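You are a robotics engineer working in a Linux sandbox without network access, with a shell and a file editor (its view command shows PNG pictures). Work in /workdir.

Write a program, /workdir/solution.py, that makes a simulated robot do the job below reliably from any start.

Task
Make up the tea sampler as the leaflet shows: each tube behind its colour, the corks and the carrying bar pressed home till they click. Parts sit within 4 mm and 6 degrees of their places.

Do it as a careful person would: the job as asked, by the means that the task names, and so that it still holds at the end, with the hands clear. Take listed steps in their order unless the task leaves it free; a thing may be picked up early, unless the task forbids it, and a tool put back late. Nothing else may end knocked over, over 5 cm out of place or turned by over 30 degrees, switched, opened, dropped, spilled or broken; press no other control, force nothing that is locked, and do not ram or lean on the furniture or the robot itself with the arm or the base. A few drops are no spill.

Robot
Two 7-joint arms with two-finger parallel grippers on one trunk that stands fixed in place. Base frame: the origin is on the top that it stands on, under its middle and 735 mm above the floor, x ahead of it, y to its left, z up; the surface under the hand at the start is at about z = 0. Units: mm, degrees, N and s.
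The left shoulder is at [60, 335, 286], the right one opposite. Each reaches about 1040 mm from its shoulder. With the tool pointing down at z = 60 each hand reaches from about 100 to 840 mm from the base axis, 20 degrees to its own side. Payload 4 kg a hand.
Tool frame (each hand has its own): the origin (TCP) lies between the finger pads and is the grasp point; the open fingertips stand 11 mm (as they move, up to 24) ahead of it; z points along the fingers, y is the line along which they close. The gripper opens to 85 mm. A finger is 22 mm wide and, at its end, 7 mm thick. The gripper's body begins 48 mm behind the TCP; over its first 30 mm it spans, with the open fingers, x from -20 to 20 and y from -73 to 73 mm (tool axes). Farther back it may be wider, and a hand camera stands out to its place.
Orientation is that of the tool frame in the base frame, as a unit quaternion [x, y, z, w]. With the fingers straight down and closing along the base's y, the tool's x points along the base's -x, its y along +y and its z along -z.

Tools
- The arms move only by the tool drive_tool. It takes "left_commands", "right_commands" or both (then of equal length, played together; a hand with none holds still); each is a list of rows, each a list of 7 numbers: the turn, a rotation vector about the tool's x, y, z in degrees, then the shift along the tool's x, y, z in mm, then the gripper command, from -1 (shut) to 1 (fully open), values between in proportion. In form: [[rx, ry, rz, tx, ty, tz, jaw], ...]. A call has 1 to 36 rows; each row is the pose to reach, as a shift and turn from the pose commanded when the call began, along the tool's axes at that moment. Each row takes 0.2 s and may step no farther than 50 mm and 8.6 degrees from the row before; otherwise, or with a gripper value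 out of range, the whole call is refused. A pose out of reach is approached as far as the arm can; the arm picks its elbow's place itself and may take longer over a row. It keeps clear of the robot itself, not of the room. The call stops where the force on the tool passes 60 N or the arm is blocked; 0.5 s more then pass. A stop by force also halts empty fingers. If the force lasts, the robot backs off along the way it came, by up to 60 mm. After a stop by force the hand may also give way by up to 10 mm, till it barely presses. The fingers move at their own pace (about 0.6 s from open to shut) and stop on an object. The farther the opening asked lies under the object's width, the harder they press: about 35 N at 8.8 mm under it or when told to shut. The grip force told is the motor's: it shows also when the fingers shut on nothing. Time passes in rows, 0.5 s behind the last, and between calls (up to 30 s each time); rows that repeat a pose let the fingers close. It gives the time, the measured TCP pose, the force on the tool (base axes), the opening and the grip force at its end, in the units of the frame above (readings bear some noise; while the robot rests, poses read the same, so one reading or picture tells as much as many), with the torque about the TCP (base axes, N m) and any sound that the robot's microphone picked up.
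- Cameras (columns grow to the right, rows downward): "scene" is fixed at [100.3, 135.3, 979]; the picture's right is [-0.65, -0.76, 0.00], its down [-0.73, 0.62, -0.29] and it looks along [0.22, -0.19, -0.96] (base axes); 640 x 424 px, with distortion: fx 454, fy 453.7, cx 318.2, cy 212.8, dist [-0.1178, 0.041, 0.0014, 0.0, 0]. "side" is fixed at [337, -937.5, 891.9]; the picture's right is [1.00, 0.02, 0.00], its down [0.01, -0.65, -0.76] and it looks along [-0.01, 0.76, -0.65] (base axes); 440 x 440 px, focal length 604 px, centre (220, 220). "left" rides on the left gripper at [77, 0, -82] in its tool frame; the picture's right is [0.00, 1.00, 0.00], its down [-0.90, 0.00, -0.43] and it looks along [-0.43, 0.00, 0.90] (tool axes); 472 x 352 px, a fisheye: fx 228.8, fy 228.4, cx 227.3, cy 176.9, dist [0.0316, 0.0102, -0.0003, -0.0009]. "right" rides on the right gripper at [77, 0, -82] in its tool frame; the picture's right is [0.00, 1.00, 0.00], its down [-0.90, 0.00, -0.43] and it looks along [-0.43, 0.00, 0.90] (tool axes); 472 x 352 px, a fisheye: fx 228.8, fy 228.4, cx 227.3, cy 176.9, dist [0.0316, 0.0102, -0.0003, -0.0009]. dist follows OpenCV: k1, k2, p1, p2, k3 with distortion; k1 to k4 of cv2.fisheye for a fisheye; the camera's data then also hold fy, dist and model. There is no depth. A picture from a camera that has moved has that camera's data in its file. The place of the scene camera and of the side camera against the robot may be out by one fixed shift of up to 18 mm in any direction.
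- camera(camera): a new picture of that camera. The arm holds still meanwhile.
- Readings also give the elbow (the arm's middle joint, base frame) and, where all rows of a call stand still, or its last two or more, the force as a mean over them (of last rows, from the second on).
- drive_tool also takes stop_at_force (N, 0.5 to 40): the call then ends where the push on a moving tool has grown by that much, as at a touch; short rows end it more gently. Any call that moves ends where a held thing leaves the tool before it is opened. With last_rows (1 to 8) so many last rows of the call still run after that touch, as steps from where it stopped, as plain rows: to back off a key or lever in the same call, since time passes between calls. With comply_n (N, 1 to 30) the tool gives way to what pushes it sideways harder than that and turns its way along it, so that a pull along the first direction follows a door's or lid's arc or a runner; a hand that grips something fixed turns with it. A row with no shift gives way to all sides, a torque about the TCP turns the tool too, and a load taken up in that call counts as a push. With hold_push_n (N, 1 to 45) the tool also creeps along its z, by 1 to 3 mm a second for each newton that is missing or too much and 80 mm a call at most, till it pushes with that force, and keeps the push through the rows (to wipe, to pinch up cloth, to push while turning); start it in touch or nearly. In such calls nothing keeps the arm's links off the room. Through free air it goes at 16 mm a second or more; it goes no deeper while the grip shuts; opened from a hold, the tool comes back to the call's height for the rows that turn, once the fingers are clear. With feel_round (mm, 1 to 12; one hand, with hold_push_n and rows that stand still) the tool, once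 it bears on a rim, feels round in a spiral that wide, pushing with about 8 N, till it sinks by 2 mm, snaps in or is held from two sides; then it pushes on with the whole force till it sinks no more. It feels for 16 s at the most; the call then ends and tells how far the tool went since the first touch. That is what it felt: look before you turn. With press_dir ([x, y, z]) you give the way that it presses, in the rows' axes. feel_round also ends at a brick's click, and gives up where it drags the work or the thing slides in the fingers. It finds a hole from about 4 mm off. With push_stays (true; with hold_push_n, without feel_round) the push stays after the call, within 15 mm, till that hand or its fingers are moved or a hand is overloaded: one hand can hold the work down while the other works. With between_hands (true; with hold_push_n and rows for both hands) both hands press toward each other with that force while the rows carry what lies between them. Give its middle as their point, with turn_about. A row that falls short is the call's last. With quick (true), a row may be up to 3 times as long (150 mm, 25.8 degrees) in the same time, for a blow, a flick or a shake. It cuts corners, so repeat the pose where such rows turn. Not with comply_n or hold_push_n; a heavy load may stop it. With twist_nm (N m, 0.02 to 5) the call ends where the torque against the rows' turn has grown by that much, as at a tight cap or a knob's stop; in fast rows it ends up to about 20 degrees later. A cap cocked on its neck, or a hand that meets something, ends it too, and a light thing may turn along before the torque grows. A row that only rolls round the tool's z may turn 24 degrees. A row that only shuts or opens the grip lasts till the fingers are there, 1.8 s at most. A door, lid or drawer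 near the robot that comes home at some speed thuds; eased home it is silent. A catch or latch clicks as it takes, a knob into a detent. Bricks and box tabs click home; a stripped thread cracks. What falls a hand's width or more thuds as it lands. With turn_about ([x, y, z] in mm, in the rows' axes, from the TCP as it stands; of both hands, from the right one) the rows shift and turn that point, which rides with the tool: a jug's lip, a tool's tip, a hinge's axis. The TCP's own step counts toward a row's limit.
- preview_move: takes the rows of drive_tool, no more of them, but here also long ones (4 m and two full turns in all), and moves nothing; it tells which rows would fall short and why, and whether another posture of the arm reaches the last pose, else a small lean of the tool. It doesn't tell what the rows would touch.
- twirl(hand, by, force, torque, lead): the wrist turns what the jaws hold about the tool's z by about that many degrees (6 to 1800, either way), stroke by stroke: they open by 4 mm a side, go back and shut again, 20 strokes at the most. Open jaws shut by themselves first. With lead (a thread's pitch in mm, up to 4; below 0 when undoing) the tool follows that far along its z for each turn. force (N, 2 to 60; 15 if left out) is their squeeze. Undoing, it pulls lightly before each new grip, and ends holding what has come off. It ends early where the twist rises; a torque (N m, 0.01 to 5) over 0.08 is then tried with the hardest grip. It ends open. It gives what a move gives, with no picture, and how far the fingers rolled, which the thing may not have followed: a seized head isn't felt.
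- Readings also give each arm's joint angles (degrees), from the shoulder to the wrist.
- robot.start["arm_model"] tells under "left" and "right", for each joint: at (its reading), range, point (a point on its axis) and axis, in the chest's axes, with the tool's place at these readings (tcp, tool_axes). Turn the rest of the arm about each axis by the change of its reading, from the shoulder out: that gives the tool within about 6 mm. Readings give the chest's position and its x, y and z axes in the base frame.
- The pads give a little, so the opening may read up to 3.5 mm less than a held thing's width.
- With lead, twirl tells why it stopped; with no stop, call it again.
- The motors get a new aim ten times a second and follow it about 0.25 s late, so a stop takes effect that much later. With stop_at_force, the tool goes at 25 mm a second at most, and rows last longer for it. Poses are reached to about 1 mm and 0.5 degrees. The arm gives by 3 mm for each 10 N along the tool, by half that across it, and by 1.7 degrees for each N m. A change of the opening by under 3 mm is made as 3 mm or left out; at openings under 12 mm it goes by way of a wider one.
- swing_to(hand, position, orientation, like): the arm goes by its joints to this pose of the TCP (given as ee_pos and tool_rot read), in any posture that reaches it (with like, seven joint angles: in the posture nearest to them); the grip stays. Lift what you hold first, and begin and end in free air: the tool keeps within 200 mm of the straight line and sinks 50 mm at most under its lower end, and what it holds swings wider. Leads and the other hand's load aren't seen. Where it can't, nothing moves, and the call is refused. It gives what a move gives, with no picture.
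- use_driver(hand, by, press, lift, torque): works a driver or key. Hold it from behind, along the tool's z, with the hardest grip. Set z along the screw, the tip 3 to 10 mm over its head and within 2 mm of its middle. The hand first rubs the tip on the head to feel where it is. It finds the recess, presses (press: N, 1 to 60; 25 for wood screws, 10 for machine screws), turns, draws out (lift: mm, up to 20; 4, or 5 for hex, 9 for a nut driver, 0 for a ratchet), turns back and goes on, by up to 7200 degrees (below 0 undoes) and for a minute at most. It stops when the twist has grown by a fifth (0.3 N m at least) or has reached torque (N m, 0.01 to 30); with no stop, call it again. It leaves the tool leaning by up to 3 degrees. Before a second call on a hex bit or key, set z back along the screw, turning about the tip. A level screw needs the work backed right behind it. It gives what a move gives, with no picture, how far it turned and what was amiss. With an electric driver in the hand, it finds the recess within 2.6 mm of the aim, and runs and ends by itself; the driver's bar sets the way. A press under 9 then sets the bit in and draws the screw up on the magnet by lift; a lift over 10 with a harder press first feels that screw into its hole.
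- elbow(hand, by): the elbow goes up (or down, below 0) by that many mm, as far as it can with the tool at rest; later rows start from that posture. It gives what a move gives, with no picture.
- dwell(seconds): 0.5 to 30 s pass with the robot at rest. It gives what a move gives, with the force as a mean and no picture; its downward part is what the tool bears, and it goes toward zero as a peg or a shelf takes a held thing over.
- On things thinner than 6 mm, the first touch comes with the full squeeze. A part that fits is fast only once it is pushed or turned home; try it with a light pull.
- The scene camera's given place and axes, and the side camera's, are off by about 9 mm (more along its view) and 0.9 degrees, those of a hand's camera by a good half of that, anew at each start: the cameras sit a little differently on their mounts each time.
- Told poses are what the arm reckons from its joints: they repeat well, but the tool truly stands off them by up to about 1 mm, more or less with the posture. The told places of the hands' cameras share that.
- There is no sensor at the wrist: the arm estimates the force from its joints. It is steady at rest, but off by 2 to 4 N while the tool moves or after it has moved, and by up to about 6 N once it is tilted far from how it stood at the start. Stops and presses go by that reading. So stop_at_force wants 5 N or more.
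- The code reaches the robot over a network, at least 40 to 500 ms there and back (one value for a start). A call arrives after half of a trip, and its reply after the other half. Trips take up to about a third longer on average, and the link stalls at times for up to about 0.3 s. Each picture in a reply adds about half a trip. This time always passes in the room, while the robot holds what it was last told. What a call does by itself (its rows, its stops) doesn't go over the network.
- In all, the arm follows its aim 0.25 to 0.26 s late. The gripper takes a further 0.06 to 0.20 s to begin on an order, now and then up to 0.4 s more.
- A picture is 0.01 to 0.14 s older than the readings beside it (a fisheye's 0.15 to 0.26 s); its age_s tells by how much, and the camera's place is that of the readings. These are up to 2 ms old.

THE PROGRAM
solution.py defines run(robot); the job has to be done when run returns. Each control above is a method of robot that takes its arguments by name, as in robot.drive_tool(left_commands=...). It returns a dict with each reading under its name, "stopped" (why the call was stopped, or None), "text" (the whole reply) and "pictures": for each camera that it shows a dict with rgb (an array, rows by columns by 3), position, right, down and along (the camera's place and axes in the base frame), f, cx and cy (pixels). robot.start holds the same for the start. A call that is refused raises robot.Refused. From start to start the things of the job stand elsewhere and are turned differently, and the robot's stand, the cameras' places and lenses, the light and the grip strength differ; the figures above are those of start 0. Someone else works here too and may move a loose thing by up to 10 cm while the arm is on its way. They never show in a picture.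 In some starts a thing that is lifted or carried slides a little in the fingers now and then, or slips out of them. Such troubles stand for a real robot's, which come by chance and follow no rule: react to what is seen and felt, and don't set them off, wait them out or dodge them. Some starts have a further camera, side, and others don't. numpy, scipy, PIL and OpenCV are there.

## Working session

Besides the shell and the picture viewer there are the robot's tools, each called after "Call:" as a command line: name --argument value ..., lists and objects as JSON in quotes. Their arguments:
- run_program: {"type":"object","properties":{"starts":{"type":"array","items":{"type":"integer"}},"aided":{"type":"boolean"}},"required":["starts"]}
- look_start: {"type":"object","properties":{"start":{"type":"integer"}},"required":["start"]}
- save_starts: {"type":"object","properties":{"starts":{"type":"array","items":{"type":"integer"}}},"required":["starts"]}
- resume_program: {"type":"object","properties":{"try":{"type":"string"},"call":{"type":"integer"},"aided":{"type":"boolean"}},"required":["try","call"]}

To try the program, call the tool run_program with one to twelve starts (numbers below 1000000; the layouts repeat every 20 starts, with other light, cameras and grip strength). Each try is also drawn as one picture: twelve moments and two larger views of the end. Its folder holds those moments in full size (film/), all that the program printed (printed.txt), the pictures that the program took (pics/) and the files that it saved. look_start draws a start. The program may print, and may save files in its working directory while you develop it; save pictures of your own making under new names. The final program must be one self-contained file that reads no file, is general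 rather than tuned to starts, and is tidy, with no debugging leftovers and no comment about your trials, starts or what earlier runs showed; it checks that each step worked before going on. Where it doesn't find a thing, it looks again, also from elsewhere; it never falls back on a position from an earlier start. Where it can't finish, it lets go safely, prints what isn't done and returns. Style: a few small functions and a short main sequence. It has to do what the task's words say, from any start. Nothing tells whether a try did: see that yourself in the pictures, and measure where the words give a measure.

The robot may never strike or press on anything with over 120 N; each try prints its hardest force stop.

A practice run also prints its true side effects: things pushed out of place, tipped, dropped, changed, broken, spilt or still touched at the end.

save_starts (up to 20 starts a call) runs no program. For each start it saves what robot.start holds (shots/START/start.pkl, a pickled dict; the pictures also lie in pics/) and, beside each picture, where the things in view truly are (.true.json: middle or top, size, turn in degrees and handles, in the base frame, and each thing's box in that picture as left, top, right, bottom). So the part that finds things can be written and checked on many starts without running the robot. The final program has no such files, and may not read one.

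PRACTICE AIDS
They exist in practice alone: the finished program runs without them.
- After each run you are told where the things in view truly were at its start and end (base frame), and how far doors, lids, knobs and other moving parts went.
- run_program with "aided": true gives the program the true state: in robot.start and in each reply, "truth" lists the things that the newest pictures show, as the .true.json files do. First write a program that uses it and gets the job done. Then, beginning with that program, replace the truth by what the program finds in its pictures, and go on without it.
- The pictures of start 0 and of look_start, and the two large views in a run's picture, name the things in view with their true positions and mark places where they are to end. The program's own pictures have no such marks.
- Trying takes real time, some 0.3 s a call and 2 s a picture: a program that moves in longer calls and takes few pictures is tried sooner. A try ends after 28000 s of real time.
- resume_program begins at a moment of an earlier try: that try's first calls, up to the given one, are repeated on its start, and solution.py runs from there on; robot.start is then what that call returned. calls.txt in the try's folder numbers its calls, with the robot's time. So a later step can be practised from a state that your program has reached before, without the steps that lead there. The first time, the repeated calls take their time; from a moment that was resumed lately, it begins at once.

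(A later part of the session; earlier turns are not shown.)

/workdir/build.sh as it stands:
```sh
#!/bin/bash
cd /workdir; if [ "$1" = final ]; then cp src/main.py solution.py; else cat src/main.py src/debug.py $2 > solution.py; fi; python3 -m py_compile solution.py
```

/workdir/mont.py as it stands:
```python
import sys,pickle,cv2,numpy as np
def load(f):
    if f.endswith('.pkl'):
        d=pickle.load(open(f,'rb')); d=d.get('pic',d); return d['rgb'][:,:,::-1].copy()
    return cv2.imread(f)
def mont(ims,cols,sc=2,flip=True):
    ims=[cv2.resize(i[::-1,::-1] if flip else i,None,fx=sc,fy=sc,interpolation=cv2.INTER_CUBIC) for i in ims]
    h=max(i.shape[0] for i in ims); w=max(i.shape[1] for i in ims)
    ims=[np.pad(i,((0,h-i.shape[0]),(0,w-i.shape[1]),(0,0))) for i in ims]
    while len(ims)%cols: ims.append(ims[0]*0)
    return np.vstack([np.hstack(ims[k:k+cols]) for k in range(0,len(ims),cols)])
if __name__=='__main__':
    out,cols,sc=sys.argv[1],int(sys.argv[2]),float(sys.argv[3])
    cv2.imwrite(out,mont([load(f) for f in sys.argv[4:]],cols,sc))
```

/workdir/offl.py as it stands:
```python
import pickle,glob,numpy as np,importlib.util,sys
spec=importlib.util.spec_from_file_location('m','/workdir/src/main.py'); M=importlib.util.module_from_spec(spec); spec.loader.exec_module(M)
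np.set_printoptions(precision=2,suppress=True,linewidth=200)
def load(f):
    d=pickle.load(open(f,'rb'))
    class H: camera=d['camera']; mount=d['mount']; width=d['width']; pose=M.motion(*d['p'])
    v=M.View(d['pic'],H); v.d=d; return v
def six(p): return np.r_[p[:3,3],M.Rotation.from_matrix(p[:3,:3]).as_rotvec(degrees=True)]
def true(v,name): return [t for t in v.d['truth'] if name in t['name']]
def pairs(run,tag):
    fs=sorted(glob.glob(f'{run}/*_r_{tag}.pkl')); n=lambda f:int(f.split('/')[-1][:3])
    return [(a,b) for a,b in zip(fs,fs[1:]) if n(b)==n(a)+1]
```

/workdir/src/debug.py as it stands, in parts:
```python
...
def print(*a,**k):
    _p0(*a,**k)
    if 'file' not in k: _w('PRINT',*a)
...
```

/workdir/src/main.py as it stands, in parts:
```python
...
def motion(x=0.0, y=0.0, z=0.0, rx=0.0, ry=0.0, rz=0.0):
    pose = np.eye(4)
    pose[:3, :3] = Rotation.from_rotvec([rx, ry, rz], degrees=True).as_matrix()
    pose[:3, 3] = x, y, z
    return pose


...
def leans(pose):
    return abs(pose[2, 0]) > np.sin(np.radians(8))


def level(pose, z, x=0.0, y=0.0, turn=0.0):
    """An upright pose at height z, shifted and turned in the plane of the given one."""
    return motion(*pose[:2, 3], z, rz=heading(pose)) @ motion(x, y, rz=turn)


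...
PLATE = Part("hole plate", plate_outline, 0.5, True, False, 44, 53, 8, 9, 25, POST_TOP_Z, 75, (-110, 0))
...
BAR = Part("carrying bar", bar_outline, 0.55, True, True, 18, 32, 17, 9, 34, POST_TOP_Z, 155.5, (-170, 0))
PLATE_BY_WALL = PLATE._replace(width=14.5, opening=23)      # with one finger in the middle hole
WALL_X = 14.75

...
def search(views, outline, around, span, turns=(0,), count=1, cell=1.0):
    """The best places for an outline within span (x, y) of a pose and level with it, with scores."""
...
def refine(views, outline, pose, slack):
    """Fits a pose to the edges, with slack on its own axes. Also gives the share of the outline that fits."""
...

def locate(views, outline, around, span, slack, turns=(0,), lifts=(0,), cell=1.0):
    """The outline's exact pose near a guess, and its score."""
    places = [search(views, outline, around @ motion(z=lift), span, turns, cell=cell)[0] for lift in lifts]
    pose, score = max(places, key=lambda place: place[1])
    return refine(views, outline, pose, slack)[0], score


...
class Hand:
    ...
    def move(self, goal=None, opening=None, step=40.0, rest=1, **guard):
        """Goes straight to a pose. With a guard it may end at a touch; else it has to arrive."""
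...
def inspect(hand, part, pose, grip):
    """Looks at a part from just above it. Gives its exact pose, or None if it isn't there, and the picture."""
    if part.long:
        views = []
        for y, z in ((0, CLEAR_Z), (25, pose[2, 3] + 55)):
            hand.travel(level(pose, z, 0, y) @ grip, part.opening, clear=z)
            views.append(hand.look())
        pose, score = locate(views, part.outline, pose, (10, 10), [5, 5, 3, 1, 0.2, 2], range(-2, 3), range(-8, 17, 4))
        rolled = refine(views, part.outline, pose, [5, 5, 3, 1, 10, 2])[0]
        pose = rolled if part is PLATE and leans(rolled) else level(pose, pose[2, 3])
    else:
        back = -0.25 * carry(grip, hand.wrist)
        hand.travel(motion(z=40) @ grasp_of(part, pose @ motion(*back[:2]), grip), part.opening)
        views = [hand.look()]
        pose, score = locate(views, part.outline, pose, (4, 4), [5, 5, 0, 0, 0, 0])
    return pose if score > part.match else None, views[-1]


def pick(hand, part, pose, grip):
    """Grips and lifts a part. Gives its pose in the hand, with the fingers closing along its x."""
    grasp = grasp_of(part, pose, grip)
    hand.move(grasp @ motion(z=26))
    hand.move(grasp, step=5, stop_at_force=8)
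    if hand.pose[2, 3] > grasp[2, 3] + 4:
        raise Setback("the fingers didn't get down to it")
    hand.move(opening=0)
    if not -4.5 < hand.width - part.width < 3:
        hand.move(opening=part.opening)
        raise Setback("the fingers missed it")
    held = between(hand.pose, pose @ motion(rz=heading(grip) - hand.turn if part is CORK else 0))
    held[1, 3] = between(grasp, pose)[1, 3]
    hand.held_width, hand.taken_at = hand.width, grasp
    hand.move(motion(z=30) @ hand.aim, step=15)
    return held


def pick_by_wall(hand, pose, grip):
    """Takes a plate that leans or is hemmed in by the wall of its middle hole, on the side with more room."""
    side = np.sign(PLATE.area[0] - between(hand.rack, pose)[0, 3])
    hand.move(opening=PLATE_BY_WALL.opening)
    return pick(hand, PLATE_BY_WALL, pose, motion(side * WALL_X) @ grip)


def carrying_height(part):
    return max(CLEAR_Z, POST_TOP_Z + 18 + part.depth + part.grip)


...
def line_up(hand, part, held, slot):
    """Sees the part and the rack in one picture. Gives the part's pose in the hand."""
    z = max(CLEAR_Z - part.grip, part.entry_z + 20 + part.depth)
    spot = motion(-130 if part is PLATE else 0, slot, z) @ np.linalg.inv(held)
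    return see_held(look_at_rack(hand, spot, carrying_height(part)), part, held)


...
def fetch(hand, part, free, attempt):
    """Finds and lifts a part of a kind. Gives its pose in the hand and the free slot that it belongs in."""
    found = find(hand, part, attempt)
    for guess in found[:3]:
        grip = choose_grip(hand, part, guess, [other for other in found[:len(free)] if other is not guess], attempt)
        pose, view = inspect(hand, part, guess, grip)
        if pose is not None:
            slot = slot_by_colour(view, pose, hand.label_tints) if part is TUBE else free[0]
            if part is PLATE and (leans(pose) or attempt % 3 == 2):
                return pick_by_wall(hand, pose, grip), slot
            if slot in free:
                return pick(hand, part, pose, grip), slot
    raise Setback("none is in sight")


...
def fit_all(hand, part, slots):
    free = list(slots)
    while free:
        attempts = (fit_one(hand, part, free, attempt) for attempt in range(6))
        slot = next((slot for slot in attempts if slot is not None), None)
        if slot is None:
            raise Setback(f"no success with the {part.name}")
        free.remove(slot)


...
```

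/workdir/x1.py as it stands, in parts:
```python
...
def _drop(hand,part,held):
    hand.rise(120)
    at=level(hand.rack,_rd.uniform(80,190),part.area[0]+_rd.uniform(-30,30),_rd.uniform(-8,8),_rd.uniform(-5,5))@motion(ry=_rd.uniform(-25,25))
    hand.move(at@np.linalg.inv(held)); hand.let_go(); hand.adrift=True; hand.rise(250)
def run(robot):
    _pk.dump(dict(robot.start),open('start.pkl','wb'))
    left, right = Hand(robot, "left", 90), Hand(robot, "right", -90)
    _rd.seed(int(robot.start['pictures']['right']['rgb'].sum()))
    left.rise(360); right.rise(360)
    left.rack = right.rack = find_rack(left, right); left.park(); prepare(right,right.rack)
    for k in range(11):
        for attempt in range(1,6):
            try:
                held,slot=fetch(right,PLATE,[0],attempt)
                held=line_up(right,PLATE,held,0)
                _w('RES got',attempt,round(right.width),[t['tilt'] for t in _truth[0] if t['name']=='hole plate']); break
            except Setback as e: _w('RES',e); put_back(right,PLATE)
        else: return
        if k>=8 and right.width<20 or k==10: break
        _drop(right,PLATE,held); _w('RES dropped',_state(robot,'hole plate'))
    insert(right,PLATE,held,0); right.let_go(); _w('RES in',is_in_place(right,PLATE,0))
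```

Call:
run_program --starts '[60,76,88,97]' --aided true

```text
start 60: the program ran to its end; ended at 132 s after 107 calls; force stops 0; side effects: none; picture: runs/023_start60/film.png
truly, at the start (base frame, mm): hole plate middle [311.0, -4.0, 21.0], turned -90.0 degrees; green tea tube middle [291.0, 196.0, 57.0], turned -90.0 degrees; yellow tea tube middle [291.0, 316.0, 57.0], turned -90.0 degrees; red tea tube middle [391.0, 226.0, 57.0], turned -90.0 degrees; blue tea tube middle [291.0, 256.0, 57.0], turned -90.0 degrees; white tea tube middle [391.0, 286.0, 57.0], turned -90.0 degrees; cork middle [297.0, -191.0, 22.0], turned 29.0 degrees; cork middle [301.0, -264.0, 22.0], turned -90.0 degrees; cork middle [301.0, -324.0, 22.0], turned -90.0 degrees; cork middle [381.0, -234.0, 22.0], turned -90.0 degrees; cork middle [381.0, -294.0, 22.0], turned -90.0 degrees; carrying bar middle [241.0, -4.0, 26.0], turned -90.0 degrees; sampler leaflet middle [614.0, -133.0, 133.0], turned -90.0 degrees; sampler rack middle [413.0, -4.0, 79.0], turned -90.0 degrees; sampler work board middle [351.0, -4.0, 16.0], turned -90.0 degrees
truly, at the end (base frame, mm): hole plate middle [275.0, -7.0, 21.0], turned -88.0 degrees; green tea tube middle [291.0, 196.0, 57.0], turned -90.0 degrees; yellow tea tube middle [291.0, 316.0, 57.0], turned -90.0 degrees; red tea tube middle [391.0, 226.0, 57.0], turned -90.0 degrees; blue tea tube middle [291.0, 256.0, 57.0], turned -90.0 degrees; white tea tube middle [391.0, 286.0, 57.0], turned -90.0 degrees; cork middle [297.0, -191.0, 22.0], turned 29.0 degrees; cork middle [301.0, -264.0, 22.0], turned -90.0 degrees; cork middle [301.0, -324.0, 22.0], turned -90.0 degrees; cork middle [381.0, -234.0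, 22.0], turned -90.0 degrees; cork middle [381.0, -294.0, 22.0], turned -90.0 degrees; carrying bar middle [240.0, -4.0, 26.0], turned -89.0 degrees; sampler work board middle [351.0, -4.0, 16.0], turned -90.0 degrees; sampler rack middle [413.0, -4.0, 79.0], turned -90.0 degrees; sampler leaflet middle [614.0, -133.0, 133.0], turned -90.0 degrees

start 76: the program ran to its end; ended at 346 s after 255 calls; force stops 0; side effects: none; picture: runs/023_start76/film.png
truly, at the start (base frame, mm): hole plate middle [311.0, -104.0, 21.0], turned -90.0 degrees; green tea tube middle [291.0, 96.0, 57.0], turned -90.0 degrees; yellow tea tube middle [291.0, 216.0, 57.0], turned -90.0 degrees; red tea tube middle [391.0, 126.0, 57.0], turned -90.0 degrees; blue tea tube middle [291.0, 156.0, 57.0], turned -90.0 degrees; white tea tube middle [391.0, 186.0, 57.0], turned -90.0 degrees; cork middle [297.0, -316.0, 22.0], turned 103.0 degrees; cork middle [301.0, -364.0, 22.0], turned -90.0 degrees; cork middle [301.0, -424.0, 22.0], turned -90.0 degrees; cork middle [381.0, -334.0, 22.0], turned -90.0 degrees; cork middle [381.0, -394.0, 22.0], turned -90.0 degrees; carrying bar middle [241.0, -104.0, 26.0], turned -90.0 degrees; sampler leaflet middle [616.0, -224.0, 133.0], turned -90.0 degrees; sampler rack middle [413.0, -104.0, 79.0], turned -90.0 degrees; sampler work board middle [351.0, -104.0, 16.0], turned -90.0 degrees
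truly, at the end (base frame, mm): hole plate middle [421.0, -103.0, 71.0], turned -90.0 degrees; green tea tube middle [291.0, 96.0, 57.0], turned -90.0 degrees; yellow tea tube middle [291.0, 216.0, 57.0], turned -90.0 degrees; red tea tube middle [391.0, 126.0, 57.0], turned -90.0 degrees; blue tea tube middle [291.0, 156.0, 57.0], turned -90.0 degrees; white tea tube middle [391.0, 186.0, 57.0], turned -90.0 degrees; cork middle [297.0, -316.0, 22.0], turned 103.0 degrees; cork middle [301.0, -364.0, 22.0], turned -90.0 degrees; cork middle [301.0, -424.0, 22.0], turned -90.0 degrees; cork middle [381.0, -334.0, 22.0], turned -90.0 degrees; cork middle [381.0, -394.0, 22.0], turned -90.0 degrees; carrying bar middle [241.0, -104.0, 26.0], turned -90.0 degrees; sampler rack middle [414.0, -104.0, 79.0], turned -90.0 degrees; sampler work board middle [351.0, -104.0, 16.0], turned -90.0 degrees; sampler leaflet middle [616.0, -224.0, 133.0], turned -90.0 degrees

start 88: the program ran to its end; ended at 147 s after 107 calls; force stops 0; side effects: sampler board is still touched; picture: runs/023_start88/film.png
truly, at the start (base frame, mm): hole plate middle [261.0, 63.0, 21.0], turned 99.0 degrees; green tea tube middle [241.0, 246.0, 57.0], turned -90.0 degrees; yellow tea tube middle [241.0, 366.0, 57.0], turned -90.0 degrees; red tea tube middle [341.0, 276.0, 57.0], turned -90.0 degrees; blue tea tube middle [241.0, 306.0, 57.0], turned -90.0 degrees; white tea tube middle [341.0, 336.0, 57.0], turned -90.0 degrees; cork middle [251.0, -154.0, 22.0], turned -90.0 degrees; cork middle [251.0, -214.0, 22.0], turned -90.0 degrees; cork middle [251.0, -274.0, 22.0], turned -90.0 degrees; cork middle [331.0, -184.0, 22.0], turned -90.0 degrees;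 cork middle [331.0, -244.0, 22.0], turned -90.0 degrees; carrying bar middle [191.0, 46.0, 26.0], turned -90.0 degrees; sampler rack middle [364.0, 46.0, 79.0], turned -90.0 degrees; sampler leaflet middle [567.0, -100.0, 133.0], turned -91.0 degrees; sampler work board middle [301.0, 46.0, 16.0], turned -90.0 degrees
truly, at the end (base frame, mm): hole plate middle [298.0, 48.0, 18.0], turned 90.0 degrees; green tea tube middle [241.0, 246.0, 57.0], turned -90.0 degrees; yellow tea tube middle [241.0, 366.0, 57.0], turned -90.0 degrees; red tea tube middle [341.0, 276.0, 57.0], turned -90.0 degrees; blue tea tube middle [241.0, 306.0, 57.0], turned -90.0 degrees; white tea tube middle [341.0, 336.0, 57.0], turned -90.0 degrees; cork middle [251.0, -154.0, 22.0], turned -90.0 degrees; cork middle [251.0, -214.0, 22.0], turned -90.0 degrees; cork middle [251.0, -274.0, 22.0], turned -90.0 degrees; cork middle [331.0, -184.0, 22.0], turned -90.0 degrees; cork middle [331.0, -244.0, 22.0], turned -90.0 degrees; carrying bar middle [191.0, 46.0, 26.0], turned -90.0 degrees; sampler work board middle [301.0, 46.0, 16.0], turned -90.0 degrees; sampler rack middle [364.0, 46.0, 79.0], turned -90.0 degrees; sampler leaflet middle [567.0, -100.0, 133.0], turned -91.0 degrees

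start 97: the program ran to its end; ended at 205 s after 154 calls; force stops 0; side effects: sampler board is still touched; picture: runs/023_start97/film.png
truly, at the start (base frame, mm): hole plate middle [311.0, -54.0, 21.0], turned -90.0 degrees; green tea tube middle [291.0, 146.0, 57.0], turned -90.0 degrees; yellow tea tube middle [291.0, 266.0, 57.0], turned -90.0 degrees; red tea tube middle [391.0, 176.0, 57.0], turned -90.0 degrees; blue tea tube middle [291.0, 206.0, 57.0], turned -90.0 degrees; white tea tube middle [391.0, 236.0, 57.0], turned -90.0 degrees; cork middle [301.0, -254.0, 22.0], turned -90.0 degrees; cork middle [301.0, -314.0, 22.0], turned -90.0 degrees; cork middle [319.0, -392.0, 22.0], turned 149.0 degrees; cork middle [397.0, -282.0, 22.0], turned 87.0 degrees; cork middle [388.0, -356.0, 22.0], turned -132.0 degrees; carrying bar middle [241.0, -54.0, 26.0], turned -90.0 degrees; sampler leaflet middle [629.0, -171.0, 133.0], turned -89.0 degrees; sampler rack middle [413.0, -54.0, 79.0], turned -90.0 degrees; sampler work board middle [351.0, -54.0, 16.0], turned -90.0 degrees
truly, at the end (base frame, mm): hole plate middle [355.0, -52.0, 17.0], turned -90.0 degrees; green tea tube middle [291.0, 146.0, 57.0], turned -90.0 degrees; yellow tea tube middle [291.0, 266.0, 57.0], turned -90.0 degrees; red tea tube middle [391.0, 176.0, 57.0], turned -90.0 degrees; blue tea tube middle [291.0, 206.0, 57.0], turned -90.0 degrees; white tea tube middle [391.0, 236.0, 57.0], turned -90.0 degrees; cork middle [301.0, -254.0, 22.0], turned -90.0 degrees; cork middle [301.0, -314.0, 22.0], turned -90.0 degrees; cork middle [319.0, -392.0, 22.0], turned 149.0 degrees; cork middle [397.0, -282.0, 22.0], turned 87.0 degrees; cork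 middle [388.0, -356.0, 22.0], turned -132.0 degrees; carrying bar middle [241.0, -54.0, 26.0], turned -90.0 degrees; sampler work board middle [351.0, -54.0, 16.0], turned -90.0 degrees; sampler rack middle [420.0, -54.0, 79.0], turned -90.0 degrees; sampler leaflet middle [629.0, -171.0, 133.0], turned -89.0 degrees
```

```bash
cd /workdir && for r in runs/023_*; do echo $r; grep ^RES $r/log.txt | cut -c5- | tr '\n' ';' | sed 's/dropped/\n  /g; s/\.0//g'; echo; done; n=$(grep -n 'RES dropped' runs/023_start88/log.txt | tail -1 | cut -d: -f1); sed -n "$((n+5)),$((n+40))p" runs/023_start88/log.txt | sed -E 's/ el \[[^]]*\] j [-0-9 ]+//' | grep -v 'find\|PIC' | cut -c1-200
```

```text
runs/023_start60
got 1 44 [0];
   [279, -7, 21] [17, 25] yaw -88 tilt 0;the fingers didn't get down to it;the fingers missed it;the fingers didn't get down to it;the fingers didn't get down to it;the fingers missed it;
runs/023_start76
got 1 44 [0];
   [331, -105, 21] [17, 25] yaw -90 tilt 0;got 1 44 [1];
   [295, -104, 21] [17, 25] yaw -88 tilt 0;got 1 44 [0];
   [312, -97, 21] [17, 25] yaw -94 tilt 0;got 1 44 [0];
   [299, -99, 21] [17, 25] yaw -85 tilt 0;got 1 44 [0];
   [307, -107, 21] [17, 25] yaw -87 tilt 0;got 1 44 [0];
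   [305, -98, 21] [17, 25] yaw -96 tilt 0;got 1 44 [0];
   [309, -96, 21] [17, 25] yaw -92 tilt 0;got 1 44 [0];
   [298, -98, 21] [17, 25] yaw -86 tilt 0;got 1 44 [0];
   [326, -97, 21] [17, 25] yaw -93 tilt 0;got 1 44 [1];
   [292, -103, 21] [17, 25] yaw -87 tilt 0;got 1 44 [0];in True;
runs/023_start88
got 1 44 [0];
   [285, 48, 21] [17, 25] yaw 92 tilt 0;the fingers didn't get down to it;the fingers missed it;the fingers missed it;the fingers missed it;the fingers missed it;
runs/023_start97
got 1 44 [0];
   [327, -56, 21] [17, 25] yaw -86 tilt 0;got 1 44 [1];
   [315, -49, 21] [17, 25] yaw -88 tilt 0;got 1 44 [0];
   [344, -52, 19] [9, 29] yaw -89 tilt 15;the fingers missed it;the fingers missed it;the fingers missed it;the fingers missed it;the fingers missed it;
    search (285,48):0.75 (283,90):0.53 (285,6):0.52 (373,46):0.47
    choose_grip turn -90 tilt -0 reach 447
#43 60.7 r inspect   [284.4, 48.0, 199.8] F [0.5, 0.1, 0.8] w 53.2 0.0
#45 62.7 r inspect   [284.0, 72.9, 79.6] F [0.1, -1.2, -1.1] w 53.2 0.0
    locate plate_outline [284.93  48.25  24.16   0.09  -0.     1.71] score 0.85 d [ 0.26  0.14 -0.84  0.09 -0.    0.28] TRUE hole plate d [-0.07  0.25 -0.84] yaw 92.0 tilt 0
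#47 64.7 r pick   [285.2, 47.9, 59.7] F [1.5, -0.3, -1.7] w 53.2 0.1
#48 66.4 r pick  {'stop_at_force': 8} [284.9, 48.4, 47.3] F [0.2, 0.3, 0.4] w 53.2 0.0['stopped in row 5 (right hand): touch']
RES the fingers didn't get down to it
    search (285,48):0.86 (285,6):0.62 (283,90):0.61 (286,-36):0.50
    choose_grip turn -90 tilt -0 reach 447
#55 77.2 r inspect   [284.4, 48.1, 200.0] F [2.1, 0.3, 0.7] w 53.2 0.0
#57 79.1 r inspect   [283.8, 73.3, 79.3] F [0.9, -0.3, -0.7] w 53.2 0.0
    locate plate_outline [285.08  48.04  24.17   0.05  -0.01   1.71] score 0.85 d [ 0.4  -0.08 -0.83  0.05 -0.01  0.28] TRUE hole plate d [ 0.08  0.04 -0.83] yaw 92.0 tilt 0
#59 81.6 r pick_by_wall   [284.1, 73.3, 79.8] F [0.7, -0.5, -0.8] w 23.2 0.0
#60 82.7 r pick   [270.5, 47.4, 59.6] F [0.6, 0.2, -0.1] w 23.2 0.0
#61 84.7 r pick  {'stop_at_force': 8} [270.6, 47.4, 33.1] F [0.6, -0.5, -0.7] w 23.2 0.1
#62 86.2 r pick   [270.6, 47.3, 33.4] F [1.6, 0.9, 2.8] w 8.5 29.2
#63 87.5 r pick   [270.6, 47.4, 33.3] F [1.3, 0.0, -1.0] w 23.2 0.0
RES the fingers missed it
    search (289,48):0.74 (289,92):0.53 (291,6):0.51 (288,134):0.45
    choose_grip turn -90 tilt -0 reach 450
```

```bash
cd /workdir && python3 - <<'E'
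s=open('src/main.py').read()
def rep(a,b):
    global s
    assert s.count(a)==1,a
    s=s.replace(a,b)
rep("width=14.5, opening=23)","width=9.5, opening=24)")
rep("WALL_X = 14.75","WALL_X = 17.6")
rep("(leans(pose) or attempt % 3 == 2)","(leans(pose) or attempt > 1)")
open('src/main.py','w').write(s)
E
sed -i 's/_rd.uniform(-30,30)/_rd.choice((-1,1))*_rd.uniform(15,45)/' x1.py; ./build.sh dev x1.py
```

```text
(no output)
```

Call:
run_program --starts '[60,76,88,97]' --aided true

```text
start 60: the program ran to its end; ended at 494 s after 423 calls; force stops 0; side effects: none; picture: runs/024_start60/film.png
truly, at the start (base frame, mm): hole plate middle [311.0, -4.0, 21.0], turned -90.0 degrees; green tea tube middle [291.0, 196.0, 57.0], turned -90.0 degrees; yellow tea tube middle [291.0, 316.0, 57.0], turned -90.0 degrees; red tea tube middle [391.0, 226.0, 57.0], turned -90.0 degrees; blue tea tube middle [291.0, 256.0, 57.0], turned -90.0 degrees; white tea tube middle [391.0, 286.0, 57.0], turned -90.0 degrees; cork middle [297.0, -191.0, 22.0], turned 29.0 degrees; cork middle [301.0, -264.0, 22.0], turned -90.0 degrees; cork middle [301.0, -324.0, 22.0], turned -90.0 degrees; cork middle [381.0, -234.0, 22.0], turned -90.0 degrees; cork middle [381.0, -294.0, 22.0], turned -90.0 degrees; carrying bar middle [241.0, -4.0, 26.0], turned -90.0 degrees; sampler leaflet middle [614.0, -133.0, 133.0], turned -90.0 degrees; sampler rack middle [413.0, -4.0, 79.0], turned -90.0 degrees; sampler work board middle [351.0, -4.0, 16.0], turned -90.0 degrees
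truly, at the end (base frame, mm): hole plate middle [359.0, -1.0, 27.0], turned -90.0 degrees; green tea tube middle [291.0, 196.0, 57.0], turned -90.0 degrees; yellow tea tube middle [291.0, 316.0, 57.0], turned -90.0 degrees; red tea tube middle [391.0, 226.0, 57.0], turned -90.0 degrees; blue tea tube middle [291.0, 256.0, 57.0], turned -90.0 degrees; white tea tube middle [391.0, 286.0, 57.0], turned -90.0 degrees; cork middle [297.0, -191.0, 22.0], turned 29.0 degrees; cork middle [301.0, -264.0, 22.0], turned -90.0 degrees; cork middle [301.0, -324.0, 22.0], turned -90.0 degrees; cork middle [381.0, -234.0, 22.0], turned -90.0 degrees; cork middle [381.0, -294.0, 22.0], turned -90.0 degrees; carrying bar middle [241.0, -4.0, 26.0], turned -90.0 degrees; sampler work board middle [351.0, -4.0, 16.0], turned -90.0 degrees; sampler rack middle [414.0, -4.0, 79.0], turned -90.0 degrees; sampler leaflet middle [614.0, -133.0, 133.0], turned -90.0 degrees

start 76: the program ran to its end; ended at 330 s after 243 calls; force stops 0; side effects: none; picture: runs/024_start76/film.png
truly, at the start (base frame, mm): hole plate middle [311.0, -104.0, 21.0], turned -90.0 degrees; green tea tube middle [291.0, 96.0, 57.0], turned -90.0 degrees; yellow tea tube middle [291.0, 216.0, 57.0], turned -90.0 degrees; red tea tube middle [391.0, 126.0, 57.0], turned -90.0 degrees; blue tea tube middle [291.0, 156.0, 57.0], turned -90.0 degrees; white tea tube middle [391.0, 186.0, 57.0], turned -90.0 degrees; cork middle [297.0, -316.0, 22.0], turned 103.0 degrees; cork middle [301.0, -364.0, 22.0], turned -90.0 degrees; cork middle [301.0, -424.0, 22.0], turned -90.0 degrees; cork middle [381.0, -334.0, 22.0], turned -90.0 degrees; cork middle [381.0, -394.0, 22.0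], turned -90.0 degrees; carrying bar middle [241.0, -104.0, 26.0], turned -90.0 degrees; sampler leaflet middle [616.0, -224.0, 133.0], turned -90.0 degrees; sampler rack middle [413.0, -104.0, 79.0], turned -90.0 degrees; sampler work board middle [351.0, -104.0, 16.0], turned -90.0 degrees
truly, at the end (base frame, mm): hole plate middle [420.0, -104.0, 71.0], turned -90.0 degrees; green tea tube middle [291.0, 96.0, 57.0], turned -90.0 degrees; yellow tea tube middle [291.0, 216.0, 57.0], turned -90.0 degrees; red tea tube middle [391.0, 126.0, 57.0], turned -90.0 degrees; blue tea tube middle [291.0, 156.0, 57.0], turned -90.0 degrees; white tea tube middle [391.0, 186.0, 57.0], turned -90.0 degrees; cork middle [297.0, -316.0, 22.0], turned 103.0 degrees; cork middle [301.0, -364.0, 22.0], turned -90.0 degrees; cork middle [301.0, -424.0, 22.0], turned -90.0 degrees; cork middle [381.0, -334.0, 22.0], turned -90.0 degrees; cork middle [381.0, -394.0, 22.0], turned -90.0 degrees; carrying bar middle [235.0, -104.0, 26.0], turned -86.0 degrees; sampler rack middle [413.0, -104.0, 79.0], turned -90.0 degrees; sampler work board middle [351.0, -104.0, 16.0], turned -90.0 degrees; sampler leaflet middle [616.0, -224.0, 133.0], turned -90.0 degrees

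start 88: the program ran to its end; ended at 289 s after 232 calls; force stops 0; side effects: none; picture: runs/024_start88/film.png
truly, at the start (base frame, mm): hole plate middle [261.0, 63.0, 21.0], turned 99.0 degrees; green tea tube middle [241.0, 246.0, 57.0], turned -90.0 degrees; yellow tea tube middle [241.0, 366.0, 57.0], turned -90.0 degrees; red tea tube middle [341.0, 276.0, 57.0], turned -90.0 degrees; blue tea tube middle [241.0, 306.0, 57.0], turned -90.0 degrees; white tea tube middle [341.0, 336.0, 57.0], turned -90.0 degrees; cork middle [251.0, -154.0, 22.0], turned -90.0 degrees; cork middle [251.0, -214.0, 22.0], turned -90.0 degrees; cork middle [251.0, -274.0, 22.0], turned -90.0 degrees; cork middle [331.0, -184.0, 22.0], turned -90.0 degrees; cork middle [331.0, -244.0, 22.0], turned -90.0 degrees; carrying bar middle [191.0, 46.0, 26.0], turned -90.0 degrees; sampler rack middle [364.0, 46.0, 79.0], turned -90.0 degrees; sampler leaflet middle [567.0, -100.0, 133.0], turned -91.0 degrees; sampler work board middle [301.0, 46.0, 16.0], turned -90.0 degrees
truly, at the end (base frame, mm): hole plate middle [308.0, 45.0, 26.0], turned 90.0 degrees; green tea tube middle [241.0, 246.0, 57.0], turned -90.0 degrees; yellow tea tube middle [241.0, 366.0, 57.0], turned -90.0 degrees; red tea tube middle [341.0, 276.0, 57.0], turned -90.0 degrees; blue tea tube middle [241.0, 306.0, 57.0], turned -90.0 degrees; white tea tube middle [341.0, 336.0, 57.0], turned -90.0 degrees; cork middle [251.0, -154.0, 22.0], turned -90.0 degrees; cork middle [251.0, -214.0, 22.0], turned -90.0 degrees; cork middle [251.0, -274.0, 22.0], turned -90.0 degrees; cork middle [331.0, -184.0, 22.0], turned -90.0 degrees; cork middle [331.0, -244.0, 22.0],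 turned -90.0 degrees; carrying bar middle [191.0, 46.0, 26.0], turned -90.0 degrees; sampler work board middle [301.0, 46.0, 16.0], turned -90.0 degrees; sampler rack middle [364.0, 46.0, 79.0], turned -90.0 degrees; sampler leaflet middle [567.0, -100.0, 133.0], turned -91.0 degrees

start 97: the program ran to its end; ended at 264 s after 198 calls; force stops 0; side effects: sampler board is still touched; picture: runs/024_start97/film.png
truly, at the start (base frame, mm): hole plate middle [311.0, -54.0, 21.0], turned -90.0 degrees; green tea tube middle [291.0, 146.0, 57.0], turned -90.0 degrees; yellow tea tube middle [291.0, 266.0, 57.0], turned -90.0 degrees; red tea tube middle [391.0, 176.0, 57.0], turned -90.0 degrees; blue tea tube middle [291.0, 206.0, 57.0], turned -90.0 degrees; white tea tube middle [391.0, 236.0, 57.0], turned -90.0 degrees; cork middle [301.0, -254.0, 22.0], turned -90.0 degrees; cork middle [301.0, -314.0, 22.0], turned -90.0 degrees; cork middle [319.0, -392.0, 22.0], turned 149.0 degrees; cork middle [397.0, -282.0, 22.0], turned 87.0 degrees; cork middle [388.0, -356.0, 22.0], turned -132.0 degrees; carrying bar middle [241.0, -54.0, 26.0], turned -90.0 degrees; sampler leaflet middle [629.0, -171.0, 133.0], turned -89.0 degrees; sampler rack middle [413.0, -54.0, 79.0], turned -90.0 degrees; sampler work board middle [351.0, -54.0, 16.0], turned -90.0 degrees
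truly, at the end (base frame, mm): hole plate middle [342.0, -60.0, 19.0], turned -90.0 degrees; green tea tube middle [291.0, 146.0, 57.0], turned -90.0 degrees; yellow tea tube middle [291.0, 266.0, 57.0], turned -90.0 degrees; red tea tube middle [391.0, 176.0, 57.0], turned -90.0 degrees; blue tea tube middle [291.0, 206.0, 57.0], turned -90.0 degrees; white tea tube middle [391.0, 236.0, 57.0], turned -90.0 degrees; cork middle [301.0, -254.0, 22.0], turned -90.0 degrees; cork middle [301.0, -314.0, 22.0], turned -90.0 degrees; cork middle [319.0, -392.0, 22.0], turned 149.0 degrees; cork middle [397.0, -282.0, 22.0], turned 87.0 degrees; cork middle [388.0, -356.0, 22.0], turned -132.0 degrees; carrying bar middle [241.0, -54.0, 26.0], turned -90.0 degrees; sampler work board middle [351.0, -54.0, 16.0], turned -90.0 degrees; sampler rack middle [413.0, -54.0, 79.0], turned -90.0 degrees; sampler leaflet middle [629.0, -171.0, 133.0], turned -89.0 degrees
```

```bash
cd /workdir && cat > rs.sh <<'E'
for r in "$@"; do echo $r; grep ^RES $r/log.txt | cut -c5- | tr '\n' ';' | sed "s/dropped/\n  /g; s/\.0//g; s/the fingers //g; s/didn't get down to it/TOUCH/g; s/none is in sight/NONE/g"; echo; done
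E
bash rs.sh runs/024_*; n=$(grep -n 'RES dropped' runs/024_start97/log.txt | tail -1 | cut -d: -f1); sed -n "$((n+5)),$((n+44))p" runs/024_start97/log.txt | sed -E 's/ el \[[^]]*\] j [-0-9 ]+//' | grep -v 'find\|PIC\|inspect\|choose\|search' | cut -c1-200
```

```text
runs/024_start60
got 1 44 [0];
   [277, 3, 21] [17, 25] yaw -89 tilt 0;TOUCH;got 2 8 [0];
   [334, 4, 21] [17, 25] yaw -89 tilt 180;TOUCH;got 2 8 [180];
   [276, -6, 21] [17, 25] yaw -88 tilt 180;TOUCH;got 2 8 [180];
   [345, -9, 19] [9, 29] yaw -91 tilt 166;the rack's labels don't show;got 2 8 [179];
   [346, -1, 30] [17, 43] yaw -86 tilt 163;the rack's labels don't show;the rack's labels don't show;the rack's labels don't show;got 4 8 [179];
   [278, -6, 19] [10, 29] yaw -90 tilt 165;got 1 8 [179];
   [359, -1, 27] [9, 45] yaw -90 tilt 137;NONE;NONE;NONE;NONE;NONE;
runs/024_start76
got 1 44 [0];
   [348, -108, 18] [9, 27] yaw -90 tilt 14;got 1 8 [0];
   [282, -99, 21] [17, 25] yaw -86 tilt 0;TOUCH;got 2 8 [0];
   [294, -111, 21] [17, 25] yaw -89 tilt 0;got 1 44 [1];
   [291, -105, 21] [17, 25] yaw -89 tilt 0;got 1 44 [1];
   [283, -105, 21] [17, 25] yaw -94 tilt 0;TOUCH;got 2 8 [0];
   [280, -98, 19] [9, 30] yaw -89 tilt 16;got 1 8 [1];
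   [348, -106, 18] [9, 28] yaw -90 tilt 14;got 1 8 [1];
   [268, -99, 27] [9, 44] yaw -87 tilt 26;got 1 9 [4];in True;
runs/024_start88
got 1 44 [0];
   [301, 48, 29] [17, 42] yaw 91 tilt 22;got 1 8 [0];
   [276, 50, 21] [17, 25] yaw 92 tilt 0;got 1 44 [0];
   [233, 53, 20] [9, 31] yaw 91 tilt 17;got 1 8 [1];
   [282, 43, 21] [17, 25] yaw 90 tilt 0;got 1 44 [1];
   [246, 45, 21] [17, 25] yaw 90 tilt 180;got 1 44 [180];
   [308, 45, 26] [9, 44] yaw 90 tilt 139;NONE;NONE;NONE;NONE;NONE;
runs/024_start97
got 1 44 [0];
   [341, -60, 20] [9, 31] yaw -88 tilt 15;the rack's labels don't show;the rack's labels don't show;the rack's labels don't show;the rack's labels don't show;the rack's labels don't show;
    locate plate_outline [340.74 -60.89  20.67  -0.23   0.03   1.46] score 0.75 d [ 0.27 -0.37 -4.33 -0.23  0.04 -0.06] TRUE hole plate d [ -0.26  -0.89 -10.33] yaw -88.0 tilt 15
#47 65.0 r pick_by_wall   [340.0, -35.4, 80.2] F [-1.9, 0.6, 0.2] w 24.3 0.0
#48 66.2 r pick   [332.3, -60.6, 60.9] F [0.1, 0.4, 1.4] w 24.3 0.1
#49 68.3 r pick  {'stop_at_force': 8} [326.4, -60.6, 36.0] F [0.3, 0.0, 3.8] w 24.3 0.1
#50 69.7 r pick   [326.6, -60.9, 35.8] F [0.9, -0.9, 2.1] w 8.9 37.5
#51 71.0 r pick   [326.3, -60.4, 66.2] F [-0.4, -0.1, -0.8] w 8.4 37.4
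    pick hole plate held [-0.03 17.6  -9.01 -0.05  0.13 90.03]
#52 72.7 r line_up   [326.6, -60.9, 200.3] F [0.4, 0.4, 0.2] w 8.4 37.7
#53 73.9 r line_up   [272.9, -55.2, 199.9] F [0.4, 0.4, -0.8] w 8.4 37.8
    locate labels_outline [518.36  19.36  33.     0.     0.    -0.  ] score 0.61 d [97.93 73.84  0.    0.    0.   -0.02] 
    locate labels_outline [420.24 -54.18  33.     0.     0.    -0.04] score 0.88 d [-0.22  0.32  0.    0.    0.   -0.06] 
#59 80.6 r line_up   [272.8, -54.2, 200.4] F [0.8, 1.3, 0.0] w 8.4 38.4
    locate labels_outline [518.7   17.39  33.     0.     0.     0.  ] score 0.59 d [98.41 71.64  0.    0.    0.    0.04] 
    locate labels_outline [420.17 -54.41  33.     0.     0.    -0.04] score 0.88 d [-0.07 -0.23  0.    0.    0.    0.01] 
RES the rack's labels don't show
#65 87.1 r put_back   [326.8, -61.3, 200.3] F [-0.5, 0.0, -1.0] w 8.4 37.7
#66 88.7 r put_back   [326.0, -60.7, 65.7] F [-0.9, -0.6, 0.4] w 8.4 37.7
#67 91.5 r put_back  {'stop_at_force': 8} [326.7, -60.5, 35.7] F [-0.5, -0.7, 1.4] w 8.4 38.0['stopped in row 10 (right hand): touch']
#68 93.0 r let_go   [326.6, -60.5, 35.9] F [-1.0, -0.5, 1.8] w 20.0 0.1
```

```bash
cd /workdir && for r in 024_start60 024_start88; do n=$(grep -n 'RES dropped' runs/$r/log.txt | tail -1 | cut -d: -f1); sed -n "$((n+1)),\$p" runs/$r/log.txt | grep 'search\|locate' | cut -c1-170 | head -8; done; ls runs/024_start60/*.pkl | tail -12 | xargs -n1 basename | tr '\n' ' '; python3 mont.py v/a.png 2 1.3 $(ls runs/024_start60/*find.pkl | tail -4)
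```

```text
    search (356,-1):0.61 (356,42):0.47 (359,-43):0.46 (425,-4):0.43
    locate plate_outline [354.69  -1.08  31.3    0.16  -0.01  -0.08] score 0.47 d [-1.   -0.03  6.3   0.16 -0.01  0.14] TRUE hole plate d [ -4.31  -0.08 -13.7 ] yaw -90.0
    locate plate_outline [353.97  38.91  26.17  -0.35  -0.01  -0.18] score 0.39 d [-1.97 -3.49  1.17 -0.35 -0.01 -1.46] TRUE hole plate d [ -5.03  39.91 -18.83] yaw -90.0
    locate plate_outline [355.65 -42.76  36.51   0.34  -0.    -0.15] score 0.37 d [-2.88  0.3  11.51  0.34 -0.    0.07] TRUE hole plate d [ -3.35 -41.76  -8.49] yaw -90.0
    search (356,-1):0.57 (354,39):0.48 (356,-45):0.41 (423,-7):0.35
    locate plate_outline [355.39  -1.13  33.65   0.1   -0.02   0.1 ] score 0.48 d [-0.3  -0.07  8.65  0.1  -0.02  0.32] TRUE hole plate d [ -3.61  -0.13 -11.35] yaw -90.0
    locate plate_outline [354.19  37.    23.1   -0.12  -0.01  -0.09] score 0.37 d [-0.15 -2.45 -1.9  -0.12 -0.01  0.13] TRUE hole plate d [ -4.81  38.   -21.9 ] yaw -90.0
    search (356,-1):0.57 (354,41):0.46 (357,-43):0.42 (423,-7):0.38
    search (305,45):0.64 (307,3):0.48 (305,87):0.47 (374,46):0.44
    locate plate_outline [303.2   44.3   27.92  -0.44  -0.01  -0.06] score 0.47 d [-1.89 -0.43  2.92 -0.44 -0.01 -0.02] TRUE hole plate d [ -4.8   -0.7  -16.08] yaw 90.0 
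    locate plate_outline [303.42   1.09  28.17  -0.79  -0.01  -0.24] score 0.37 d [-3.19 -1.55  3.17 -0.79  0.   -1.7 ] TRUE hole plate d [ -4.58 -43.91 -15.83] yaw 90.0 
    locate plate_outline [303.29  86.56  27.55  -0.05  -0.01  -0.03] score 0.38 d [-1.84 -0.12  2.55 -0.05 -0.01 -1.49] TRUE hole plate d [ -4.71  41.56 -16.45] yaw 90.0 
    search (304,43):0.59 (304,85):0.51 (305,1):0.42 (304,129):0.37
    locate plate_outline [303.17  44.39  28.86  -0.2   -0.01  -0.65] score 0.47 d [-0.42  1.17  3.86 -0.2  -0.01 -0.61] TRUE hole plate d [ -4.83  -0.61 -15.14] yaw 90.0 
    locate plate_outline [303.21  86.7   28.16  -0.52  -0.01  -0.21] score 0.38 d [-0.42  1.48  3.16 -0.52 -0.01 -0.17] TRUE hole plate d [ -4.79  41.7  -15.84] yaw 90.0 
    search (305,45):0.61 (305,87):0.50 (305,1):0.45 (373,43):0.37
122_r_inspect.pkl 123_r_inspect.pkl 124_r_inspect.pkl 125_r_inspect.pkl 126_r_inspect.pkl 127_r_find.pkl 128_r_find.pkl 129_r_inspect.pkl 130_r_inspect.pkl 131_r_inspect.pkl 132_r_inspect.pkl start.pkl 
```

View /workdir/v/a.png

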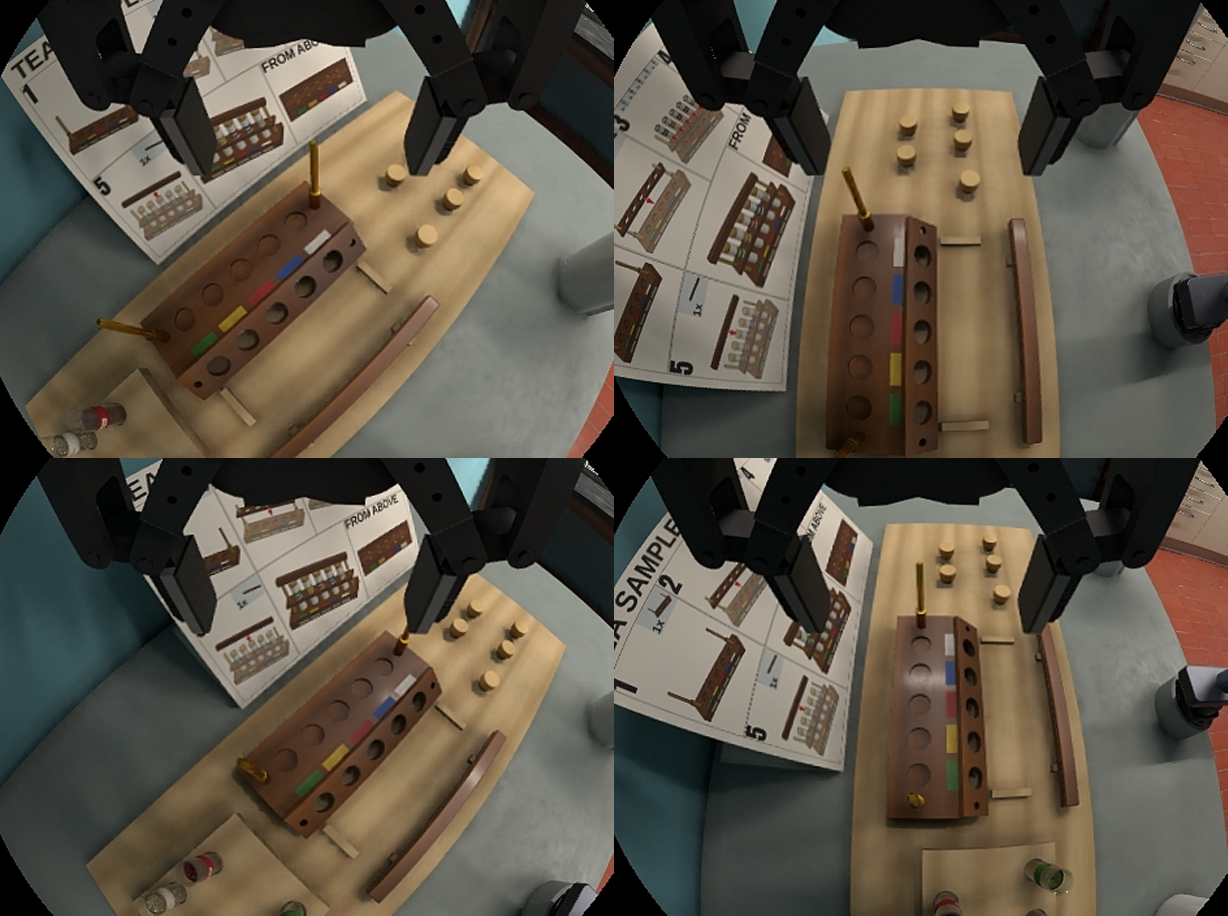

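```bash
cd /workdir && python3 - <<'E'
s=open('src/main.py').read()
def rep(a,b):
    global s
    assert s.count(a)==1,a
    s=s.replace(a,b)
rep("turns=(0,), lifts=(0,), cell=1.0):","turns=(0,), lifts=(0,), rolls=(0,), cell=1.0):")
rep("""    places = [search(views, outline, around @ motion(z=lift), span, turns, cell=cell)[0] for lift in lifts]
""","""    places = [search(views, outline, around @ motion(z=lift, ry=roll), span, turns, cell=cell)[0]
              for lift, roll in product(lifts, rolls)]
""")
rep("""        pose, score = locate(views, part.outline, pose, (10, 10), [5, 5, 3, 1, 0.2, 2], range(-2, 3), range(-8, 17, 4))
        rolled = refine(views, part.outline, pose, [5, 5, 3, 1, 10, 2])[0]
        pose = rolled if part is PLATE and leans(rolled) else level(pose, pose[2, 3])
""","""        roll = 45 if part is PLATE else 0
        pose, score = locate(views, part.outline, pose, (10, 10), [5, 5, 3, 1, roll / 5, 2], turns=range(-2, 3),
                             lifts=range(-8, 17, 4), rolls=range(-roll, roll + 1, 15))
        pose = pose if leans(pose) else level(pose, pose[2, 3])
""")
a=s.index("def pick_by_wall"); b=s.index("def carrying_height")
s=s[:a]+s[b:]
rep("""                return pick_by_wall(hand, pose, grip), slot
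""","""                part, grip = PLATE_BY_WALL, motion(WALL_X * (-1) ** attempt) @ grip
""")
rep("    hand.move(grasp @ motion(z=26))\n","    hand.move(grasp @ motion(z=26), part.opening)\n")
rep("motion(-130 if part is PLATE else 0, slot, z)","motion(-130 - held[1, 3] if part is PLATE else 0, slot, z)")
rep("for attempt in range(6))","for attempt in range(8))")
open('src/main.py','w').write(s)
E
cat > o10.py <<'E'
from offl import *
import time
for run in sorted(glob.glob('runs/024_*')):
    seen=set()
    for a,b in pairs(run,'inspect'):
        vs=[load(a),load(b)]
        t=true(vs[0],'plate')[0]
        if abs(vs[1].hand[0,3]-t['centre'][0])>10 or abs(vs[1].hand[1,3]-25-t['centre'][1])>8 or tuple(t['centre']) in seen: continue
        seen.add(tuple(t['centre']))
        g=M.motion(t['centre'][0]+1,t['centre'][1]-1,25,rz=(t['yaw']+180)%180-90); t0=time.time()
        p,s=M.locate(vs,M.plate_outline,g,(10,10),[5,5,3,1,9,2],range(-2,3),range(-8,17,4),range(-45,46,15))
        print(min(t['tilt'],180-t['tilt']),round(six(p)[4],1),((p@M.motion(z=-4))[:3,3]-t['centre']).round(1),round(s,2),end='; ')
print(time.time()-t0)
E
python3 o10.py; sed -i 's/range(1,6)/range(1,8)/' x1.py; ./build.sh dev x1.py
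```

```text
0 2.4 [-0.   0.   0.7] 0.84; 0 1.1 [ 0.1 -1.   0.2] 0.86; 0 -1.3 [ 0.7 -0.6 -0.3] 0.85; 0 -0.6 [ 0.7 -0.5 -0.6] 0.84; 14 12.9 [-0.2  0.3  0.3] 0.82; 14 12.6 [-0.2 -0.8  0.7] 0.8; 17 -17.8 [-0.1 -0.2  0.4] 0.86; 17 -18.7 [ 0.1 -0.3  0.2] 0.86; 15 -14.5 [ 0.3 -0.4  0.2] 0.74; 43 -43.6 [-0.1 -0.5 -0.1] 0.88; 0 -1.1 [ 1.2 -0.5 -0.8] 0.83; 14 12.8 [ 0.8 -0.  -0.1] 0.81; 0 -1.1 [ 1.  -0.9 -0.9] 0.84; 15 -15.2 [ 1.3  0.2 -0.4] 0.77; 0 -2.6 [ 1.   0.2 -0.6] 0.83; 0 -2.4 [ 0.8 -0.5 -0.6] 0.82; 0 -0.8 [ 0.7 -0.5 -1. ] 0.84; 16 -15.0 [ 1.4 -0.8 -0.7] 0.75; 14 12.3 [0.9 0.1 0.1] 0.81; 26 26.7 [ 0.5  0.1 -0.3] 0.82; 0 -0.8 [ 0.3  0.1 -0.7] 0.82; 22 -22.4 [ 0.5  0.4 -0. ] 0.85; 0 -1.6 [ 0.5  0.3 -0.8] 0.81; 17 -18.3 [ 0.2  0.1 -0.7] 0.78; 0 -2.0 [ 0.1 -0.5 -0.8] 0.83; 0 -2.3 [-0.4 -0.4 -0.8] 0.82; 41 -41.3 [ 0.7 -0.3  0.2] 0.87; 0 -0.0 [-0.3 -0.6 -0.3] 0.83; 15 14.0 [-0.5 -0.4 -0.8] 0.83; 16 14.0 [-1.3 -0.4 -0.7] 0.82; 17 15.4 [-0.6 -0.1  0.1] 0.82; 5.664016008377075
```

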